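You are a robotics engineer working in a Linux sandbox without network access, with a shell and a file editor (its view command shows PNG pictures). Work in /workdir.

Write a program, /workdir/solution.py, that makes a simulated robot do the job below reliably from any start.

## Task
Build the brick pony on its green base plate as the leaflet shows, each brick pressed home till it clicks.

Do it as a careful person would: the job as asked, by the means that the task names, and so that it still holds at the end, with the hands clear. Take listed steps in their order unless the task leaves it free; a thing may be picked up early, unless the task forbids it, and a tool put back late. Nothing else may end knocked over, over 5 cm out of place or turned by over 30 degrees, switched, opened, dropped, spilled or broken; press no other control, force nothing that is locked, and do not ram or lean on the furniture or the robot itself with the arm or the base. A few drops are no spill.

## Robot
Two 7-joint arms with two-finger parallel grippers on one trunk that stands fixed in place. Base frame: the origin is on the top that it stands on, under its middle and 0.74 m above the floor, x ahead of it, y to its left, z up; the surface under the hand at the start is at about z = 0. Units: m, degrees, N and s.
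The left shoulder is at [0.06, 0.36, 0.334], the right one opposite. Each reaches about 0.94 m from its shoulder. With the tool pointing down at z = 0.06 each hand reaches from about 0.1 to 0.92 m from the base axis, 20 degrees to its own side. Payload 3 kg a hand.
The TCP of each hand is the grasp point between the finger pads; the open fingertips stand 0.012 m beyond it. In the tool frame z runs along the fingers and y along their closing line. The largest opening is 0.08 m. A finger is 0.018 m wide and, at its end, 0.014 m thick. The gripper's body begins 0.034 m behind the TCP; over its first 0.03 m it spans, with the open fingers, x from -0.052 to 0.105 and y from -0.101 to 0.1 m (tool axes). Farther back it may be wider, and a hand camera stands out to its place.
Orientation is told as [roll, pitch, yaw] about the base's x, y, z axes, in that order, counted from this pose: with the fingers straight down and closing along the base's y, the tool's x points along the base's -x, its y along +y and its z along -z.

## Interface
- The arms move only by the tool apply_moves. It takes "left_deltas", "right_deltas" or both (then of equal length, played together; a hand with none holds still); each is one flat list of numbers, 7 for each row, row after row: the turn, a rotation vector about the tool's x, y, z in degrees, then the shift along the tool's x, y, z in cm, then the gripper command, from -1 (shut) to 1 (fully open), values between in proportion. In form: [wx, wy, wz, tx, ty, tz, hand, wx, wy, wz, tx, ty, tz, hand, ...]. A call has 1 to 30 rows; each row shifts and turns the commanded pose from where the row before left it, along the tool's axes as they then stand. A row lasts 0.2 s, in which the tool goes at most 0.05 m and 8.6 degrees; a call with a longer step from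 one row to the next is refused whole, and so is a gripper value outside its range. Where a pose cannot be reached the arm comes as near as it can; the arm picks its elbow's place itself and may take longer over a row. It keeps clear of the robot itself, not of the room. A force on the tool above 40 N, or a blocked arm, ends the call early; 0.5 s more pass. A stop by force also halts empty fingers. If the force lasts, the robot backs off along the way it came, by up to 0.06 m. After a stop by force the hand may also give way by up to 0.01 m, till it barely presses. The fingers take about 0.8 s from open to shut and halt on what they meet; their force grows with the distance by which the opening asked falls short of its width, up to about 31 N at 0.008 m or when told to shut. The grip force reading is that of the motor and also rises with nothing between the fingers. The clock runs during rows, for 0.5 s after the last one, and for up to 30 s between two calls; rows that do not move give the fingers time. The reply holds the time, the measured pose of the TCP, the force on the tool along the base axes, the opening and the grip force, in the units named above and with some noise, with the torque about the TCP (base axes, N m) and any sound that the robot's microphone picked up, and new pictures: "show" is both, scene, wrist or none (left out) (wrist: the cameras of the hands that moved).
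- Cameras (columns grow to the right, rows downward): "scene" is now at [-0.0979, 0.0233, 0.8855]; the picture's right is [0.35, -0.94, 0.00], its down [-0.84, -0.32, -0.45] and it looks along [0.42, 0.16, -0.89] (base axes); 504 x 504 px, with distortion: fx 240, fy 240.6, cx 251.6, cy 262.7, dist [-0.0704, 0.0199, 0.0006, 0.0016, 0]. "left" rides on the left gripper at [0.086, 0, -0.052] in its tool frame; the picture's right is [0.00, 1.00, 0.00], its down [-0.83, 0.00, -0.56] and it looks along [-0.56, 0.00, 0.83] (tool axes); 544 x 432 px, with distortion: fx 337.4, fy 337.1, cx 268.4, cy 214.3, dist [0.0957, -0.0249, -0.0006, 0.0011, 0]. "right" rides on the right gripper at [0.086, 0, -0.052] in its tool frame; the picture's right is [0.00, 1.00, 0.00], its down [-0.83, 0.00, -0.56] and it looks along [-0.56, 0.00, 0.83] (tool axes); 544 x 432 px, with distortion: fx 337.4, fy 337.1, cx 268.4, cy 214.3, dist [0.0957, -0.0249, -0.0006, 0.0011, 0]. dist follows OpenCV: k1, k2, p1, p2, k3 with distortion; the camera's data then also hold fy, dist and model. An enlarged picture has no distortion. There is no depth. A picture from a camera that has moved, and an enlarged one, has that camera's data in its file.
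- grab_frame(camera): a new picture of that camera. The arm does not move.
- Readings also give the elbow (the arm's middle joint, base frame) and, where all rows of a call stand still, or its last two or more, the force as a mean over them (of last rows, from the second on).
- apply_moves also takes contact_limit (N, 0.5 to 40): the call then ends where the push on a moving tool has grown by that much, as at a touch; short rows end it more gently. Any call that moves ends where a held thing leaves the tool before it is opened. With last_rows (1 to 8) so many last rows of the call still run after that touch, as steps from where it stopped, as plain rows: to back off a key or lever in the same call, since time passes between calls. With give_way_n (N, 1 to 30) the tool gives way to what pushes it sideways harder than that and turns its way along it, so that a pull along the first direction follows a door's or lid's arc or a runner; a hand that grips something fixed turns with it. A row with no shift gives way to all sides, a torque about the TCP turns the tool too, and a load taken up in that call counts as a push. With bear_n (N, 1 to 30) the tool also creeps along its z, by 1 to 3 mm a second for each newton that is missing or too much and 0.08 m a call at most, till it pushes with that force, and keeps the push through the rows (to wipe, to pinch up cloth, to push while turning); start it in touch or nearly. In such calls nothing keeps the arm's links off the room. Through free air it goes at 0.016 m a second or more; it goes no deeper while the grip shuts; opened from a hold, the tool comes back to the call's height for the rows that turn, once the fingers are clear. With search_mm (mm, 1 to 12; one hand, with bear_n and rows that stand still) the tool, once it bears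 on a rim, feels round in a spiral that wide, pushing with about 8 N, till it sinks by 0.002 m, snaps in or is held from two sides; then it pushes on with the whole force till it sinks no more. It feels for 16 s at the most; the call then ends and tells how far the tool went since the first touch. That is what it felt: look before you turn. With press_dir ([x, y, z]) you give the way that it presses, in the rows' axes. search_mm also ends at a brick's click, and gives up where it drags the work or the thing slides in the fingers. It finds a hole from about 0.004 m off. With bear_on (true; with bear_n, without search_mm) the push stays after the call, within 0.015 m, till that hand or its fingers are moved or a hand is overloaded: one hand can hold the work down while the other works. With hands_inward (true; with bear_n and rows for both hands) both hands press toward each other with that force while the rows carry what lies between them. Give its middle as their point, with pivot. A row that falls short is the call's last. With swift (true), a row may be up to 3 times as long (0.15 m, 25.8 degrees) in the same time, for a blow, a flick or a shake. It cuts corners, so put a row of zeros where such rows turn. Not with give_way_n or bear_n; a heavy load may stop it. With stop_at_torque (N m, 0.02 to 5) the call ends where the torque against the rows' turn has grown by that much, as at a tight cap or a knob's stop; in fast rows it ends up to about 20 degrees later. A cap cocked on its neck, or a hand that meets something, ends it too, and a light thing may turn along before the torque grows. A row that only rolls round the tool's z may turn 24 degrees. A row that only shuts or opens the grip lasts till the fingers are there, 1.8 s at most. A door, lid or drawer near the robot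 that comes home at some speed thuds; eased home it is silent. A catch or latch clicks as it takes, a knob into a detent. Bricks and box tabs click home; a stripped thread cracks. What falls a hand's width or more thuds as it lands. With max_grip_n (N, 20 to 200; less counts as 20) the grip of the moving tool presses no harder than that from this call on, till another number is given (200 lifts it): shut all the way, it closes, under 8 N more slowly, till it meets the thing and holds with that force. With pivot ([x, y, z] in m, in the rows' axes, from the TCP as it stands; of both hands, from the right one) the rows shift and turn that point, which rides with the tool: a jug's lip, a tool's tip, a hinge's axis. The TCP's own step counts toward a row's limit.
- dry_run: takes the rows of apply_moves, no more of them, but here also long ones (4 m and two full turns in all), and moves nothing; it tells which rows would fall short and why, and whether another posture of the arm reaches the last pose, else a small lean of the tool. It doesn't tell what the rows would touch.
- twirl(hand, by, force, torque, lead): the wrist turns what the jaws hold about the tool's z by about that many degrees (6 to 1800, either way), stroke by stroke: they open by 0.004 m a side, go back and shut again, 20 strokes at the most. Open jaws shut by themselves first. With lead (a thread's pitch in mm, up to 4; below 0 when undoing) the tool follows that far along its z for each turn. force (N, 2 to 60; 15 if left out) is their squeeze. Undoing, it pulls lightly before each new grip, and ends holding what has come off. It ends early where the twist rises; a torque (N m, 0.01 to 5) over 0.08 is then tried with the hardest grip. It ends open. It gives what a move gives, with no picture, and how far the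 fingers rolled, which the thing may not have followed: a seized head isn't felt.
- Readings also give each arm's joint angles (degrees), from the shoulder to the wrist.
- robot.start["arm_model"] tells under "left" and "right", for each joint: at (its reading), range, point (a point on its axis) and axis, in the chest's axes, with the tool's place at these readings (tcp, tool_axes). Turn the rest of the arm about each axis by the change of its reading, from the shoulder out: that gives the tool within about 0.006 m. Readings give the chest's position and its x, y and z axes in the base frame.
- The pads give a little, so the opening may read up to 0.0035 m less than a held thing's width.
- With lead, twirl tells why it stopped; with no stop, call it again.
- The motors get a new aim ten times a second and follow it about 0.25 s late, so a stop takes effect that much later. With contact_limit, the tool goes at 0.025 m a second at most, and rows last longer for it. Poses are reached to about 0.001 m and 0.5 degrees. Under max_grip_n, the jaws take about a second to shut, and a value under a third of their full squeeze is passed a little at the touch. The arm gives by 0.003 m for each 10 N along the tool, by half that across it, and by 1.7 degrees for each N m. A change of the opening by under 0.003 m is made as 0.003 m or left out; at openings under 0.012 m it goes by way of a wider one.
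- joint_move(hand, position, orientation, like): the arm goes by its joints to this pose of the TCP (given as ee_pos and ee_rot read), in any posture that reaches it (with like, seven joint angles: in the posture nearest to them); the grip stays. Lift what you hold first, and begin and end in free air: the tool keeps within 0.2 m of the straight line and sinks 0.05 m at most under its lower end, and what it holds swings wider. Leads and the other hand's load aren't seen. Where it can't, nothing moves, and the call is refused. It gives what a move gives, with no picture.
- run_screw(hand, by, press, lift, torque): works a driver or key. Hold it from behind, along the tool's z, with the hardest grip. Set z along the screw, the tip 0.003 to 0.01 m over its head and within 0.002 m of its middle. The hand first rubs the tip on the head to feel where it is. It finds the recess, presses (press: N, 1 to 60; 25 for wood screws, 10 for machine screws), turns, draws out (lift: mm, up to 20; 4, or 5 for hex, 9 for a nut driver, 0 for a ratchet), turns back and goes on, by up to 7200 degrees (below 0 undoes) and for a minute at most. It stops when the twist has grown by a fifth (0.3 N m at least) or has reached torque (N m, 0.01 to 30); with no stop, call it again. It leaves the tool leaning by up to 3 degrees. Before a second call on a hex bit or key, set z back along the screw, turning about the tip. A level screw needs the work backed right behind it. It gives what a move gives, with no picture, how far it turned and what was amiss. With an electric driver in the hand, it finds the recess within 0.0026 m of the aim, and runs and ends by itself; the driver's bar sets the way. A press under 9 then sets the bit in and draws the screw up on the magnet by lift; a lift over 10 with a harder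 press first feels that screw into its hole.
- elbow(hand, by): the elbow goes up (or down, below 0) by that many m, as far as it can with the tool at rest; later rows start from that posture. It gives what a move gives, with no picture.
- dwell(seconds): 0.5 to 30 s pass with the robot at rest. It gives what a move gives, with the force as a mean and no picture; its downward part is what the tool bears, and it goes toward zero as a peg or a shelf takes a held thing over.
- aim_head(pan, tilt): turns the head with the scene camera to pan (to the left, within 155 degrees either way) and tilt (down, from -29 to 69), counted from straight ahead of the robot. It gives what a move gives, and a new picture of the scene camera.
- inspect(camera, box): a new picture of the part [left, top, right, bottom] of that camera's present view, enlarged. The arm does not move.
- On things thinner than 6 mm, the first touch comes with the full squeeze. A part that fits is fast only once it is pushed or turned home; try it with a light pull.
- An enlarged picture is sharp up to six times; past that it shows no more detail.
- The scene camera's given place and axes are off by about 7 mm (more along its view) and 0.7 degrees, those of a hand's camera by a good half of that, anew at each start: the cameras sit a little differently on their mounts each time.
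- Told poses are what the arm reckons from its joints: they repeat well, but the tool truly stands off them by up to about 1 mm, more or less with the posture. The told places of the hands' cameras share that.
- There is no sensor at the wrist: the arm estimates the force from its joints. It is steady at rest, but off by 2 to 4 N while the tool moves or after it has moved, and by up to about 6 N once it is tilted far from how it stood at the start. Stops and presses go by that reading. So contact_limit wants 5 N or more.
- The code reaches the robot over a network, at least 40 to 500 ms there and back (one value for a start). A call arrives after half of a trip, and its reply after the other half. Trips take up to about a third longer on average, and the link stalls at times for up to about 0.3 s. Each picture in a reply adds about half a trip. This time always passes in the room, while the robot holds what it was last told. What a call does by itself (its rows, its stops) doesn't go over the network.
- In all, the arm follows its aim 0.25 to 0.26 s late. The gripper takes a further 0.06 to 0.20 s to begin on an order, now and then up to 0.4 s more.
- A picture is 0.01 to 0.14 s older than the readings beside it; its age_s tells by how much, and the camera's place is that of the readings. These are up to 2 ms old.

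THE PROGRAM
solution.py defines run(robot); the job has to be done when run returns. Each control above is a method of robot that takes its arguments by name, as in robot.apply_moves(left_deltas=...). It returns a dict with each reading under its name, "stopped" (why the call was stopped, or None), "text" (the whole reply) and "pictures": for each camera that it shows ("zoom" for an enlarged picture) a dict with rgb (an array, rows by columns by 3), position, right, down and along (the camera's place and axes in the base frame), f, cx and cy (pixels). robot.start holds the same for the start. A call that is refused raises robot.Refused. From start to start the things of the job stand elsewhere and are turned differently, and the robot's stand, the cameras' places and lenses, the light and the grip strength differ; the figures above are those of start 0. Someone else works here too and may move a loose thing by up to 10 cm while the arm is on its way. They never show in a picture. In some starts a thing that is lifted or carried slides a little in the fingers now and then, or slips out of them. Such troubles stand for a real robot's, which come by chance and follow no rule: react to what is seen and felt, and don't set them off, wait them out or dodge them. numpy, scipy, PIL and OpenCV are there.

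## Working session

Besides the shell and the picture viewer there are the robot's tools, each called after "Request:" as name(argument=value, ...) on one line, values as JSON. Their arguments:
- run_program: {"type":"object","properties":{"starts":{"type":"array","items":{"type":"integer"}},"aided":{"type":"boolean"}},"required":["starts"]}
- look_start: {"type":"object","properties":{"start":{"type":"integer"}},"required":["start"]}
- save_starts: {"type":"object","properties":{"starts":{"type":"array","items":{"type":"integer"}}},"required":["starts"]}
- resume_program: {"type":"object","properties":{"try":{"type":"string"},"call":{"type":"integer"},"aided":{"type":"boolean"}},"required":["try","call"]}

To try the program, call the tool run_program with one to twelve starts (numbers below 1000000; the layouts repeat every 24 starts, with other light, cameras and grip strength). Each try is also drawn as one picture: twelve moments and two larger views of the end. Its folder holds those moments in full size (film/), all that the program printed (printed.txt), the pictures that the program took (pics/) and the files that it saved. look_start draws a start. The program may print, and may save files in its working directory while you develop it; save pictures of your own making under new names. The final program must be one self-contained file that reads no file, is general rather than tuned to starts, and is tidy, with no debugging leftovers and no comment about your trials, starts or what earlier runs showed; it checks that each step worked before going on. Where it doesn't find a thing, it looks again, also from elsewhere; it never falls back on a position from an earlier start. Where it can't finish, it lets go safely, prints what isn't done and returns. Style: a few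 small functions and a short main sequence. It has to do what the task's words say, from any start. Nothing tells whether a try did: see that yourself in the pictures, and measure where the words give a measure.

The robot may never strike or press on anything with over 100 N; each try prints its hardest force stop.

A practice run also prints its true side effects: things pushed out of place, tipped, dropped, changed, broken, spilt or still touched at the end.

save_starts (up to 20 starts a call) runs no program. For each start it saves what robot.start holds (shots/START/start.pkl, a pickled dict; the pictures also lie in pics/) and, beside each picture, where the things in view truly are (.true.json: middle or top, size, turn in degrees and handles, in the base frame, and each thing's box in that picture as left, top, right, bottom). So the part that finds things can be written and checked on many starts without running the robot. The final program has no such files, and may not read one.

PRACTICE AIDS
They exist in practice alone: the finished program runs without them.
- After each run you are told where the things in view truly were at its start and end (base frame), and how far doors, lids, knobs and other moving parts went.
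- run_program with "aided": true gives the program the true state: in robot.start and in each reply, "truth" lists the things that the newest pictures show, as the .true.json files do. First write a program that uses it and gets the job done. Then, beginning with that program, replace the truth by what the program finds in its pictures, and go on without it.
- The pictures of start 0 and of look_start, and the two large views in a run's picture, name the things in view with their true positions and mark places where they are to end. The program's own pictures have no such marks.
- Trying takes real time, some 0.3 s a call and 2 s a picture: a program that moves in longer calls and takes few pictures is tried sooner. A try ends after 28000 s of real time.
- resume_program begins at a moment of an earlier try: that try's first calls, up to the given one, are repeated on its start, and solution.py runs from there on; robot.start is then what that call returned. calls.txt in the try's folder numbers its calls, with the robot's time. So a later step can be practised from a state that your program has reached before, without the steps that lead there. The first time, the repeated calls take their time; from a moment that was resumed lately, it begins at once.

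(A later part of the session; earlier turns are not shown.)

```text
truly, at the end (base frame, m): green base plate middle [0.399, -0.105, 0.005], turned 17.0 degrees; orange round brick middle [0.469, -0.118, 0.018], turned -74.0 degrees; red round brick middle [0.328, -0.093, 0.018], turned 16.0 degrees; brown two-by-two brick middle [0.368, -0.114, 0.018], turned 16.0 degrees; brown two-by-two brick middle [0.429, -0.096, 0.018], turned -164.0 degrees; white two-by-two brick middle [0.429, -0.096, 0.076], turned -73.0 degrees; white two-by-two brick middle [0.368, -0.114, 0.037], turned 16.0 degrees; white two-by-six brick middle [0.399, -0.105, 0.057], turned -163.0 degrees; white two-by-three brick middle [0.437, -0.094, 0.114], turned 17.0 degrees; blue two-by-two brick middle [0.399, -0.105, 0.076], turned -73.0 degrees; white two-by-two brick middle [0.429, -0.096, 0.037], turned 106.0 degrees; pink two-by-two sloped brick middle [0.337, -0.123, 0.095], turned -164.0 degrees; yellow two-by-two building tile middle [0.399, -0.105, 0.087], turned -73.0 degrees; white two-by-two brick middle [0.429, -0.096, 0.095], turned 16.0 degrees; white two-by-three brick middle [0.36, -0.116, 0.076], turned 17.0 degrees; pink two-by-two sloped brick middle [0.414, -0.1, 0.133], turned -164.0 degrees
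 0.   -70.55] hold [  0.   0.  18.   0.   0. -90.]
[105 1322] piece [ 0.33 -0.39 -0.   -0.    0.    0.15] 0.76
[105 1322] colours {'white': 0.23}
[105 1328] grip 0.015 [-0.04  0.07  0.2   0.3   0.2  -0.1 ] [0.18 0.7  2.09]
[106 1334] swung? [-3.67 -0.02  2.69  0.03 -4.36 -0.03] 0.60 0.60
[106 1334] held [ 0.05  0.19  0.39 -0.04  0.06 -0.  ] 0.60
[106 1334] plate [ 0.42 -1.42  1.02 -0.36  0.45 -0.09] 0.79 near [ 0.11 -0.13  0.11] 0.78
[107 1338] plate [ 0.01 -0.15  1.   -0.47  0.38 -0.  ] 0.81 near [ 0.2  -0.11  0.18] 0.81
[107 1343]   miss 2 [ 0.57 -0.17 -0.22] -0.00 [ 0.21 -0.19] [-0.7  1.7  0.9]
[107 1345]   push [ 0.3   0.18  2.63  0.21 -0.29  0.06] [1.4 0.9 2.2]
[107 1346]   push [-0.03  0.11  1.72  0.31 -0.29  0.06] [1.1 0.3 3.1]
[107 1348]   push [ 0.16  0.15  0.83  0.31 -0.19  0.06] [0.5 0.2 3.6]
[107 1349] told ['heard: click']
[107 1349]   push [ 0.15 -0.03 -0.08  0.31 -0.29  0.06] [ 0.1 -0.1  4.3]
[107 1350] seen 0 [-0.6  1.3  5.1]
[108 1358] plate seen [ 398.84 -106.74    0.87   -0.44    0.31   16.37] 0.7502185730493198 0.41217864769345924
[108 1375] short [ 0.04  0.13  3.8  -0.1  -0.4  -0.2 ] [-0.49  0.74 -1.34] [-44. -42. -26. 146. -18.  74.  17.]
[108 1378] elbow 0.018 [-43.6 -42.3 -26.3] [-60.6 -38.5 -12.4] [-75.18 -37.36   0.  ] [-0.02 -0.31 -0.2 ] 1.6
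done 20 0 ................................................................................................................................................................................................................................................................................................................................................................................................................................................................................................................................................................................................................................................................................................................................................................................................................................................................................................................................................................................................................................................................................................................................................................................................................................................

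start 51: the program ran to its end; ended at 2919 s after 1271 calls; force stops 0; side effects: none; picture: runs/034_start51/film.png
truly, at the start (base frame, m): green base plate middle [0.408, -0.104, 0.005], turned -5.0 degrees; orange round brick middle [0.391, 0.379, 0.012], turned 69.0 degrees; red round brick middle [0.136, 0.048, 0.012], turned 61.0 degrees; brown two-by-two brick middle [0.347, 0.488, 0.012], turned -114.0 degrees; brown two-by-two brick middle [0.372, 0.059, 0.012], turned 12.0 degrees; white two-by-two brick middle [0.014, -0.151, 0.012], turned -3.0 degrees; white two-by-two brick middle [0.128, -0.147, 0.012], turned 71.0 degrees; white two-by-six brick middle [0.228, 0.061, 0.012], turned 169.0 degrees; white two-by-three brick middle [0.105, 0.187, 0.012], turned -11.0 degrees; blue two-by-two brick middle [0.275, -0.021, 0.012], turned 101.0 degrees; white two-by-two brick middle [0.464, 0.206, 0.012], turned 132.0 degrees; yellow two-by-two building tile middle [0.267, -0.075, 0.003], turned 64.0 degrees; white two-by-two brick middle [0.219, 0.338, 0.012], turned 13.0 degrees; white two-by-three brick middle [0.323, 0.433, 0.012], turned 0.0 degrees; pink two-by-two sloped brick middle [0.475, 0.36, 0.012], turned -17.0 degrees; white one-by-two brick middle [0.379, 0.233, 0.012], turned 78.0 degrees
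truly, at the end (base frame, m): green base plate middle [0.409, -0.109, 0.005], turned -5.0 degrees; orange round brick middle [0.348, -0.071, 0.018], turned -5.0 degrees; red round brick middle [0.47, -0.146, 0.018], turned -95.0 degrees; brown two-by-two brick middle [0.377, -0.106, 0.018], turned 175.0 degrees; brown two-by-two brick middle [0.44, -0.111, 0.018], turned -5.0 degrees; white two-by-two brick middle [0.377, -0.106, 0.095], turned 175.0 degrees; white two-by-two brick middle [0.377, -0.106, 0.037], turned -95.0 degrees; white two-by-six brick middle [0.409, -0.109, 0.057], turned 175.0 degrees; white two-by-three brick middle [0.421, -0.078, 0.026], turned 176.0 degrees; blue two-by-two brick middle [0.409, -0.109, 0.076], turned 175.0 degrees; white two-by-two brick middle [0.44, -0.111, 0.037], turned 85.0 degrees; pink two-by-two sloped brick middle [0.16, 0.439, 0.012], turned -78.0 degrees; yellow two-by-two building tile middle [0.409, -0.109, 0.087], turned 85.0 degrees; white two-by-two brick middle [0.377, -0.106, 0.076], turned 85.0 degrees; white two-by-three brick middle [0.449, -0.112, 0.076], turned -5.0 degrees; pink two-by-two sloped brick middle [0.473, -0.114, 0.095], turned -5.0 degrees
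] missing {('white', '2x3'): 1}
[279 2774] missing {('white', '2x3'): 1}
[280 2780] missing {('white', '2x3'): 1}
[281 2788] missing {('white', '2x3'): 1}
[282 2795] missing {('white', '2x3'): 1}
[283 2805] missing {('white', '2x3'): 1}
[284 2810] missing {('white', '2x3'): 1}
[285 2816] missing {('white', '2x3'): 1}
[285 2822] elbow 0.011 [-49.1 -40.3 -21.7] [-59.7 -38.3 -12.9] [-75.17 -37.34  -0.  ] [ 0.22  0.05 -0.2 ] 1.4
[285 2829] short [-0.91  1.44  4.6  -0.24 -0.4  -0.07] [-0.19 -0.63 -1.32] [  3.  10.  28. 115.  -3.  96.   4.]
[286 2830] missing {('white', '2x3'): 1}
[287 2838] missing {('white', '2x3'): 1}
[288 2846] missing {('white', '2x3'): 1}
[289 2851] missing {('white', '2x3'): 1}
[290 2857] missing {('white', '2x3'): 1}
[290 2869] elbow 0.020 [ 15.  -34.2  38.1] [ 30.4 -29.7  21.3] [ 52.95 -28.    -3.19] [ 0.2   0.   -0.02] 1.4
[295 2906] elbow 0.015 [ 10.6 -35.9  32.1] [ 24.6 -32.8  17. ] [ 38.69 -31.75   1.41] [ 0.04 -0.09  0.9 ] 1.4
[296 2906] fish white 2x3 6 1 [232.5 202.8  14.  232.5 202.8  14. ] 0
[296 2906] === step 13 white 2x3
[296 2906] TROUBLE no white 2x3 is to be seen
Not done: the last 7 pieces, because no white 2x3 is to be seen
[296 2919] elbow 0.008 [-52.  -39.6 -19.4] [-59.7 -38.2 -13. ] [-75.18 -37.34  -0.01] [ 0.08 -0.29 -0.  ] 1.3
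done 13 0 ................................................................................................................................................................................................................................................................................................................................................................................................................................................................................................................................................................................................................................................................................................................................................................................................................................................................................................................................................................................................................................................................................................................................................................................................................................................

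start 52: the program ran to its end; ended at 1802 s after 837 calls; force stops 0; side effects: none; picture: runs/034_start52/film.png
truly, at the start (base frame, m): green base plate middle [0.297, -0.187, 0.005], turned -78.0 degrees; orange round brick middle [0.45, 0.111, 0.012], turned -92.0 degrees; red round brick middle [0.24, -0.061, 0.012], turned 167.0 degrees; brown two-by-two brick middle [0.182, 0.086, 0.012], turned 165.0 degrees; brown two-by-two brick middle [0.241, 0.307, 0.012], turned 29.0 degrees; white two-by-two brick middle [0.307, -0.449, 0.012], turned 81.0 degrees; white two-by-two brick middle [0.175, -0.361, 0.012], turned 124.0 degrees; white two-by-three brick middle [0.304, -0.04, 0.012], turned -142.0 degrees; blue two-by-two brick middle [0.282, -0.546, 0.012], turned -161.0 degrees; white two-by-two brick middle [0.361, 0.313, 0.012], turned -112.0 degrees; pink two-by-two sloped brick middle [0.308, -0.322, 0.012], turned -6.0 degrees; yellow two-by-two building tile middle [0.438, -0.158, 0.003], turned -172.0 degrees; white two-by-two brick middle [0.455, -0.036, 0.012], turned -59.0 degrees; white two-by-three brick middle [0.355, 0.048, 0.012], turned -171.0 degrees; pink two-by-two sloped brick middle [0.07, -0.131, 0.012], turned 112.0 degrees; white one-by-two brick middle [0.387, 0.128, 0.012], turned 25.0 degrees
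truly, at the end (base frame, m): green base plate middle [0.296, -0.19, 0.005], turned -78.0 degrees; orange round brick middle [0.314, -0.12, 0.018], turned -78.0 degrees; red round brick middle [0.278, -0.259, 0.018], turned -168.0 degrees; brown two-by-two brick middle [0.303, -0.221, 0.018], turned -168.0 degrees; brown two-by-two brick middle [0.289, -0.158, 0.018], turned 102.0 degrees; white two-by-two brick middle [0.289, -0.158, 0.076], turned -168.0 degrees; white two-by-two brick middle [0.289, -0.158, 0.095], turned -78.0 degrees; white two-by-six brick middle [0.296, -0.19, 0.057], turned 102.0 degrees; white two-by-three brick middle [0.288, -0.151, 0.114], turned -78.0 degrees; blue two-by-two brick middle [0.296, -0.19, 0.076], turned -78.0 degrees; white two-by-two brick middle [0.289, -0.158, 0.037], turned -168.0 degrees; pink two-by-two sloped brick middle [0.309, -0.252, 0.095], turned -78.0 degrees; yellow two-by-two building tile middle [0.296, -0.19, 0.087], turned 102.0 degrees; white two-by-two brick middle [0.302, -0.221, 0.037], turned -168.0 degrees; white two-by-three brick middle [0.304, -0.229, 0.076], turned 102.0 degrees; pink two-by-two sloped brick middle [0.292, -0.174, 0.133], turned -78.0 degrees
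2}
[125 1746] grip 0.0143 [-0.76 -0.06  0.5   0.    0.    0.08] [-0.84 -0.72  1.37]
[125 1754] elbow 0.010 [16.3 18.7 52.1] [23.3 16.3 44.8] [67.19 11.56  0.  ] [ 0.1  -0.02  0.1 ] 1.3
[126 1754] held [-0.01  0.03 -0.23  0.02  0.   -0.  ] 0.69
[126 1754] plate [-1.   -3.64  0.45 -0.57  0.12  0.07] 0.76 near [ 0.02 -0.05  0.02] 0.73
[127 1758] plate [ 0.14  0.36  0.11 -0.54  0.12 -0.09] 0.77 near [ 0.04 -0.1   0.01] 0.70
[127 1761]   miss 1 [ 0.11 -0.43  0.07] 0.00 [ 0.06 -0.08] [-0.8 -1.2  1.8]
[127 1763]   push [ 0.56  0.06  3.24  0.06 -0.08 -0.12] [ 0.7 -2.   2.2]
[127 1764]   push [ 0.05  0.08  1.94  0.06 -0.08 -0.12] [-0.1 -0.2  3.1]
[127 1766]   push [ 0.27  0.11  1.04 -0.04 -0.08 -0.22] [0.  0.7 2. ]
[127 1767] told ['heard: click']
[127 1767]   push [ 0.25  0.03  0.14 -0.04 -0.08 -0.22] [-0.8  1.3  3.5]
[127 1768] seen 0 [-1.4 -0.1  4.5]
[127 1778] elbow 0.024 [29.7 39.5 49.6] [43.1 32.7 30.2] [66.6  29.56  0.01] [ 0.33 -0.03 -0.02] 1.5
[128 1778] plate seen [ 296.39 -192.06   -0.11   -0.07    0.53  102.12] 0.7044547109079566 0.370881443339035
[128 1799] short [-0.87  1.63 -2.8   0.    0.2   0.3 ] [-0.25 -0.11  0.21] [-40. -43. -29. 145. -20.  75.  18.]
[128 1802] elbow 0.022 [-40.1 -43.4 -28.7] [-58.8 -38.7 -13.7] [-75.14 -37.27   0.  ] [ 0.15 -0.17 -0.2 ] 1.5
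done 20 0 ................................................................................................................................................................................................................................................................................................................................................................................................................................................................................................................................................................................................................................................................................................................................................................................................................................................................................................................................................................................................................................................................................................................................................................................................................................................

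start 53: the program ran to its end; ended at 1367 s after 706 calls; force stops 0; side effects: none; picture: runs/034_start53/film.png
truly, at the start (base frame, m): green base plate middle [0.255, -0.028, 0.005], turned -63.0 degrees; orange round brick middle [0.476, 0.098, 0.012], turned -18.0 degrees; red round brick middle [0.366, 0.474, 0.012], turned -21.0 degrees; brown two-by-two brick middle [0.232, 0.178, 0.012], turned 45.0 degrees; brown two-by-two brick middle [0.441, 0.27, 0.012], turned 78.0 degrees; white two-by-two brick middle [0.405, -0.277, 0.012], turned 114.0 degrees; white two-by-two brick middle [0.308, -0.25, 0.012], turned 22.0 degrees; white two-by-six brick middle [0.251, -0.356, 0.012], turned 92.0 degrees; white two-by-three brick middle [0.369, 0.039, 0.012], turned 82.0 degrees; blue two-by-two brick middle [0.424, -0.207, 0.012], turned -58.0 degrees; white two-by-two brick middle [0.456, 0.004, 0.012], turned 174.0 degrees; pink two-by-two sloped brick middle [0.222, -0.264, 0.012], turned 22.0 degrees; yellow two-by-two building tile middle [0.337, -0.47, 0.003], turned 147.0 degrees; white two-by-two brick middle [0.496, 0.378, 0.012], turned -72.0 degrees; pink two-by-two sloped brick middle [0.085, -0.025, 0.012], turned -83.0 degrees; white one-by-two brick middle [0.403, 0.131, 0.012], turned -138.0 degrees
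truly, at the end (base frame, m): green base plate middle [0.259, -0.034, 0.005], turned -64.0 degrees; orange round brick middle [0.26, 0.038, 0.018], turned -64.0 degrees; red round brick middle [0.257, -0.106, 0.018], turned -64.0 degrees; brown two-by-two brick middle [0.245, -0.005, 0.018], turned 26.0 degrees; brown two-by-two brick middle [0.272, -0.063, 0.018], turned 26.0 degrees; white two-by-two brick middle [0.272, -0.063, 0.037], turned -154.0 degrees; white two-by-two brick middle [0.245, -0.005, 0.095], turned 26.0 degrees; white two-by-six brick middle [0.258, -0.034, 0.057], turned 116.0 degrees; white two-by-three brick middle [0.276, -0.07, 0.076], turned -64.0 degrees; blue two-by-two brick middle [0.258, -0.034, 0.076], turned -64.0 degrees; white two-by-two brick middle [0.245, -0.005, 0.037], turned -64.0 degrees; pink two-by-two sloped brick middle [0.286, -0.092, 0.095], turned -64.0 degrees; yellow two-by-two building tile middle [0.258, -0.034, 0.086], turned -154.0 degrees; white two-by-two brick middle [0.245, -0.005, 0.076], turned -154.0 degrees; white two-by-three brick middle [0.241, 0.002, 0.114], turned -64.0 degrees; pink two-by-two sloped brick middle [0.251, -0.02, 0.133], turned -64.0 degrees
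8.8 -15.8] [-75.15 -37.32  -0.01] [ 0.03  0.1  -0.1 ] 1.3
[116 1312] piece [ 0.15 -0.18 -0.   -0.    0.    1.37] 0.59
[116 1312] colours {'white': 0.22}
[116 1317] grip 0.0151 [-0.61 -0.62  0.2  -0.2  -0.3  -0.25] [ 0.43  0.29 -0.17]
[116 1324] elbow 0.010 [ 16.1 -18.4  51. ] [ 23.8 -16.1  42.8] [ 64.46 -11.98   0.02] [ 0.27 -0.13 -0.2 ] 1.2
[117 1324] swung? [1.1  0.03 0.56 0.02 1.2  0.01] 0.55 0.52
[117 1324] held [ 0.49  0.16  0.99 -0.02  0.05  0.  ] 0.52
[117 1324] plate [-0.46  0.83  0.03 -0.05 -0.03 -0.04] 0.67 near [0.02 0.01 0.04] 0.70
[118 1328] plate [-0.13 -0.34  0.28 -0.07  0.03 -0.04] 0.70 near [ 0.02  0.07 -0.02] 0.69
[118 1331]   miss 1 [-0.1  0.1  0.6] -0.00 [0.13 0.1 ] [-0.9 -2.2  1. ]
[118 1332]   push [-0.17 -0.36  3.    0.13  0.1   0.16] [-0.2  0.5  2.7]
[118 1333]   push [-0.31 -0.18  2.    0.13  0.1   0.16] [-0.4  0.9  3.4]
[118 1335]   push [-0.22 -0.26  1.2   0.03  0.1   0.16] [-0.5  1.1  3.7]
[118 1336] told ['heard: click']
[118 1336]   push [-0.26 -0.34  0.    0.03  0.1   0.16] [-0.7  1.4  4.1]
[118 1337] seen 0 [-1.5 -0.9  5. ]
[120 1350] plate seen [259.11 -33.44   0.41  -0.29  -0.22 115.77] 0.5870529084047866 0.31691049890672435
[120 1366] short [ 2.2  -4.07 -2.31 -0.    0.2  -0.2 ] [-0.77 -1.14  1.03] [-55. -40. -17. 146. -12.  72.  10.]
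done 20 0 ................................................................................................................................................................................................................................................................................................................................................................................................................................................................................................................................................................................................................................................................................................................................................................................................................................................................................................................................................................................................................................................................................................................................................................................................................................................

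start 54: the program ran to its end; ended at 1843 s after 910 calls; force stops 0; side effects: none; picture: runs/034_start54/film.png
truly, at the start (base frame, m): green base plate middle [0.306, 0.141, 0.005], turned -92.0 degrees; orange round brick middle [0.235, 0.329, 0.012], turned -8.0 degrees; brown two-by-two brick middle [0.432, 0.059, 0.012], turned 96.0 degrees; white two-by-two brick middle [0.198, -0.285, 0.012], turned 116.0 degrees; white two-by-two brick middle [0.31, -0.266, 0.012], turned -163.0 degrees; white two-by-six brick middle [0.399, -0.185, 0.012], turned 23.0 degrees; white two-by-three brick middle [0.326, 0.415, 0.012], turned 34.0 degrees; blue two-by-two brick middle [0.263, -0.194, 0.012], turned -10.0 degrees; pink two-by-two sloped brick middle [0.283, -0.013, 0.012], turned 71.0 degrees; yellow two-by-two building tile middle [0.33, -0.101, 0.003], turned 82.0 degrees; white two-by-two brick middle [0.079, 0.14, 0.012], turned -115.0 degrees; white two-by-three brick middle [0.409, 0.144, 0.012], turned 77.0 degrees; pink two-by-two sloped brick middle [0.192, 0.153, 0.012], turned -130.0 degrees; white one-by-two brick middle [0.424, 0.4, 0.012], turned 79.0 degrees; white two-by-two sloped brick middle [0.161, -0.188, 0.012], turned -37.0 degrees; pink two-by-two building plate middle [0.434, -0.003, 0.005], turned 90.0 degrees
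truly, at the end (base frame, m): green base plate middle [0.311, 0.143, 0.005], turned -92.0 degrees; orange round brick middle [0.345, 0.206, 0.018], turned 178.0 degrees; red round brick middle [0.276, 0.081, 0.018], turned 178.0 degrees; brown two-by-two brick middle [0.312, 0.175, 0.018], turned 87.0 degrees; brown two-by-two brick middle [0.309, 0.111, 0.018], turned -2.0 degrees; white two-by-two brick middle [0.312, 0.175, 0.037], turned 87.0 degrees; white two-by-two brick middle [0.309, 0.111, 0.037], turned 178.0 degrees; white two-by-six brick middle [0.311, 0.143, 0.057], turned 88.0 degrees; white two-by-three brick middle [0.313, 0.183, 0.114], turned -93.0 degrees; blue two-by-two brick middle [0.311, 0.143, 0.076], turned -2.0 degrees; white two-by-two brick middle [0.312, 0.175, 0.076], turned -92.0 degrees; pink two-by-two sloped brick middle [0.312, 0.159, 0.134], turned -93.0 degrees; yellow two-by-two building tile middle [0.311, 0.143, 0.087], turned 87.0 degrees; white two-by-two brick middle [0.312, 0.175, 0.095], turned 87.0 degrees; white two-by-three brick middle [0.309, 0.103, 0.076], turned -92.0 degrees; pink two-by-two sloped brick middle [0.308, 0.079, 0.095], turned -93.0 degrees
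] told ['heard: thud', 'stopped in row 17 (left hand): the held thing left the tool; the commanded pose is now the measured one']
[134 1744] TROUBLE the piece has slipped out of the fingers
[136 1752] missing {('white', 'peg'): 1}
[136 1752]   found white peg 2 [451.23 211.45   7.49 -71.6  -90.     0.  ] 19
[137 1758]   confirmed [('white', 'peg', 2, 21)]
[138 1764] plate seen [309.4  147.58   0.6    0.33  -0.84  86.96] 0.794757057988493 0.41819797716108187
[138 1764] === step 19 white peg
[139 1764] TROUBLE the white piece is out of reach
[141 1783] plate seen [309.41 147.5    0.53   0.36  -0.83  86.99] 0.7842683430371551 0.3629982479200848
[141 1783] === step 19 white peg
[142 1783] TROUBLE the white piece is out of reach
[144 1802] plate seen [309.4  147.49   0.49   0.37  -0.84  86.99] 0.7837251101594728 0.40321719842385206
[144 1802] === step 19 white peg
[145 1802] TROUBLE the white piece is out of reach
[147 1820] plate seen [309.47 147.62   0.45   0.34  -0.87  86.99] 0.7910546422337112 0.361680479233618
[147 1820] === step 19 white peg
[148 1820] TROUBLE the white piece is out of reach
Not done: the last 1 pieces, because the white piece is out of reach
[148 1843] elbow 0.020 [-40.1 -42.6 -28.8] [-55.7 -38.5 -16.2] [-75.21 -37.36  -0.01] [ 0.05 -0.19  0.  ] 1.4
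done 19 0 ................................................................................................................................................................................................................................................................................................................................................................................................................................................................................................................................................................................................................................................................................................................................................................................................................................................................................................................................................................................................................................................................................................................................................................................................................................................

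start 55: the program ran to its end; ended at 1466 s after 776 calls; force stops 0; side effects: none; picture: runs/034_start55/film.png
truly, at the start (base frame, m): green base plate middle [0.331, -0.252, 0.005], turned -96.0 degrees; orange round brick middle [0.436, 0.125, 0.012], turned -107.0 degrees; red round brick middle [0.094, -0.008, 0.012], turned -12.0 degrees; brown two-by-two brick middle [0.151, 0.154, 0.012], turned 57.0 degrees; brown two-by-two brick middle [0.321, 0.185, 0.012], turned -8.0 degrees; white two-by-two brick middle [0.043, -0.218, 0.012], turned 162.0 degrees; white two-by-six brick middle [0.197, -0.275, 0.012], turned 179.0 degrees; white two-by-three brick middle [0.218, 0.305, 0.012], turned 136.0 degrees; blue two-by-two brick middle [0.174, -0.364, 0.012], turned -93.0 degrees; white two-by-two brick middle [0.384, 0.081, 0.012], turned -175.0 degrees; pink two-by-two sloped brick middle [0.15, -0.091, 0.012], turned -5.0 degrees; yellow two-by-two building tile middle [0.189, -0.209, 0.003], turned 106.0 degrees; white two-by-two brick middle [0.374, 0.019, 0.012], turned 123.0 degrees; white two-by-three brick middle [0.216, -0.132, 0.012], turned -1.0 degrees; pink two-by-two sloped brick middle [0.419, -0.103, 0.012], turned -22.0 degrees; white one-by-two brick middle [0.282, 0.082, 0.012], turned 78.0 degrees
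truly, at the end (base frame, m): green base plate middle [0.383, -0.123, 0.005], turned -97.0 degrees; orange round brick middle [0.422, -0.063, 0.018], turned -97.0 degrees; red round brick middle [0.343, -0.182, 0.018], turned 173.0 degrees; brown two-by-two brick middle [0.387, -0.091, 0.018], turned -7.0 degrees; brown two-by-two brick middle [0.379, -0.154, 0.018], turned -7.0 degrees; white two-by-two brick middle [0.387, -0.091, 0.095], turned 173.0 degrees; white two-by-two brick middle [0.387, -0.091, 0.076], turned 173.0 degrees; white two-by-six brick middle [0.383, -0.123, 0.057], turned -97.0 degrees; white two-by-three brick middle [0.388, -0.083, 0.114], turned -97.0 degrees; blue two-by-two brick middle [0.383, -0.123, 0.076], turned -7.0 degrees; white two-by-two brick middle [0.387, -0.091, 0.037], turned 173.0 degrees; pink two-by-two sloped brick middle [0.385, -0.106, 0.133], turned -97.0 degrees; yellow two-by-two building tile middle [0.383, -0.123, 0.087], turned 83.0 degrees; white two-by-two brick middle [0.379, -0.154, 0.037], turned 83.0 degrees; white two-by-three brick middle [0.378, -0.162, 0.076], turned 83.0 degrees; pink two-by-two sloped brick middle [0.375, -0.186, 0.095], turned -97.0 degrees
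 0.09  0.13  0.2   0.03  0.44 -0.02] 0.63 0.63
[115 1426] held [-0.15  0.16  0.38  0.04  0.05  0.  ] 0.63
[115 1426] plate [-1.74  1.67  0.29 -0.05  0.22  0.32] 0.76 near [ 0.05 -0.04  0.13] 0.75
[116 1429] plate [-0.02  0.24  0.32  0.    0.2  -0.  ] 0.78 near [ 0.09 -0.01  0.09] 0.75
[116 1431]   miss 1 [ 0.27 -0.05  0.28] 0.00 [0.17 0.17] [ 0.4 -0.1 -2.4]
[116 1433]   push [ 0.01  0.18  3.02  0.17  0.17 -0.22] [ 0.6 -0.1  4. ]
[116 1434]   push [ 0.02  0.18  2.02  0.17  0.17 -0.22] [0.1 0.6 5.2]
[116 1435]   push [-0.18  0.15  1.22  0.17  0.17 -0.22] [0.3 1.  5.7]
[116 1436] told ['heard: click']
[116 1436]   push [-0.29  0.24  0.32  0.17  0.17 -0.22] [0.7 1.8 4.7]
[116 1437]   push [-0.28  0.21  0.21  0.07  0.17 -0.22] [0.4 2.3 6.6]
[116 1438]   push [-0.37  0.1   0.21  0.07  0.17 -0.22] [-0.4  3.1  9.1]
[116 1439]   push [-0.27  0.11  0.21  0.07  0.17 -0.32] [-0.6  1.2 10.2]
[116 1440]   push [-0.27  0.11  0.21  0.07  0.17 -0.32] [-1.1  1.9 12.9]
[116 1441] seen 1 [0.4 0.1 5. ]
Perhaps not done: a joint was pressed again but was not heard to click
[117 1449] plate seen [ 382.26 -123.34    0.38    0.06    0.25   83.03] 0.7252469190387965 0.40357923009622315
[117 1466] elbow 0.025 [-36.8 -43.9 -31. ] [-56.  -38.7 -15.7] [-75.12 -37.34   0.01] [ 0.15 -0.17  0.6 ] 1.3
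done 20 1 ................................................................................................................................................................................................................................................................................................................................................................................................................................................................................................................................................................................................................................................................................................................................................................................................................................................................................................................................................................................................................................................................................................................................................................................................................................................
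```

```bash
cd /workdir && ls && wc -l p_*.py solution.py && for s in 49 51 54 55; do echo "=== $s"; grep -n "TROUBLE\|pop\|stopped\|again\|fish\|Not done\|Perhaps" runs/034_start$s/printed.txt | cut -c1-170 | head -50; done
```

```text
a.txt
b.txt
build.sh
dbg.py
det.pkl
e1.py
e2.py
e3.py
e30.py
e4.py
e5.py
ed.py
exp_common.py
fake.py
finger.pkl
kin.py
last.py
layouts.pkl
leaf.pkl
maps.py
mot.py
old19
old20
old22
old23
old26
old33
oracle.pkl
p_arm.py
p_bench.py
p_debug.py
p_find.py
p_leaf.py
p_look.py
p_plan.py
p_task.py
p_test.py
p_vision.py
pics
rect.py
resume.py
runs
shots
show.py
sol_a.py
solution.py
start0
t1.py
t10.py
t11.py
t12.py
t13.py
t14.py
t15.py
t16.py
t17.py
t18.py
t19.py
t2.py
t20.py
t21.py
t22.py
t23.py
t24.py
t25.py
t26.py
t27.py
t28.py
t29.py
t3.py
t30.py
t31.py
t32.py
t33.py
t34.py
t35.py
t36.py
t37.py
t38.py
t39.py
t4.py
t40.py
t41.py
t42.py
t43.py
t44.py
t45.py
t46.py
t47.py
t48.py
t49.py
t5.py
t50.py
t51.py
t52.py
t53.py
t54.py
t55.py
t56.py
t57.py
t58.py
t59.py
t6.py
t7.py
t8.py
t9.py
tools.py
v
x1.py
x2.py
   153 p_arm.py
   157 p_bench.py
    15 p_debug.py
   132 p_find.py
    34 p_leaf.py
   241 p_look.py
   101 p_plan.py
   589 p_task.py
    23 p_test.py
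   293 p_vision.py
  1715 solution.py
  3453 total
=== 49
358:[99 1170] told ['heard: pop']
394:[104 1224] TROUBLE the pony is not where it was
406:[112 1302] told ['stopped in row 3 (right hand): the force on the tool passed its limit at 44 N (the readings are from after the stop); the commanded pose is now the 
408:[112 1302] TROUBLE the right hand did not get to its place: stopped in row 3 (right hand): the force on the tool passed its limit at 44 N (the readings are from after
419:[118 1388] told ['stopped in row 5 (left hand): the force on the tool passed its limit at 45 N (the readings are from after the stop); the commanded pose is now the m
421:[118 1388] TROUBLE the left hand did not get to its place: stopped in row 5 (left hand): the force on the tool passed its limit at 45 N (the readings are from after t
433:[126 1501] TROUBLE the pony is not where it was
464:[143 1670] told ['heard: pop']
474:[145 1683] TROUBLE the pony is not where it was
475:Not done: the last 4 pieces, because the pony is not where it was
=== 51
294:[86 1052] TROUBLE the left arm finds no clear way
337:[98 1217] told ['heard: thud', 'stopped in row 6 (right hand): the held thing left the tool; the commanded pose is now the measured one']
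338:[98 1217] TROUBLE the piece has slipped out of the fingers
349:[104 1271] told ['stopped in row 30 (right hand): the held thing left the tool; the commanded pose is now the measured one']
350:[104 1271] TROUBLE the piece has slipped out of the fingers
356:[114 1340] fish white 2x3 6 1914 [390.75 -90.9   11.   447.75 -63.9   56.  ] 0
415:[168 1791] fish white 2x3 6 2016 [395.2 -95.1  11.  449.2 -65.1  65. ] 0
417:[168 1791] TROUBLE no white 2x3 is to be seen
423:[178 1883] fish white 2x3 6 1757 [390.13 -98.06  11.   447.13 -65.42  62.  ] 0
482:[232 2357] fish white 2x3 6 7 [231.8 204.1   5.  234.8 204.1  14. ] 0
484:[232 2357] TROUBLE no white 2x3 is to be seen
490:[242 2436] fish white 2x3 6 1910 [390.68 -90.95  11.   447.68 -63.95  59.  ] 0
548:[296 2906] fish white 2x3 6 1 [232.5 202.8  14.  232.5 202.8  14. ] 0
550:[296 2906] TROUBLE no white 2x3 is to be seen
551:Not done: the last 7 pieces, because no white 2x3 is to be seen
=== 54
160:[46 630] told ['heard: thud', 'stopped in row 16 (right hand): the held thing left the tool; the commanded pose is now the measured one']
161:[46 630] TROUBLE the piece has slipped out of the fingers
344:[94 1173] told ["stopped in row 5 (left hand): the force on the tool changed by as much as was asked; the commanded pose now lies on the row's line, as far along as t
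515:[134 1744] told ['heard: thud', 'stopped in row 17 (left hand): the held thing left the tool; the commanded pose is now the measured one']
516:[134 1744] TROUBLE the piece has slipped out of the fingers
522:[139 1764] TROUBLE the white piece is out of reach
525:[142 1783] TROUBLE the white piece is out of reach
528:[145 1802] TROUBLE the white piece is out of reach
531:[148 1820] TROUBLE the white piece is out of reach
532:Not done: the last 1 pieces, because the white piece is out of reach
=== 55
406:[110 1305] told ['heard: pop']
416:[110 1315] again brown 2x2 [19.2  0.   6.4] 4 1
420:[110 1339] again white peg [ 40.   -8.  147.2] 12 1
424:[110 1366] again brown 2x2 [-32.    0.    6.4] 0 1
453:Perhaps not done: a joint was pressed again but was not heard to click
```

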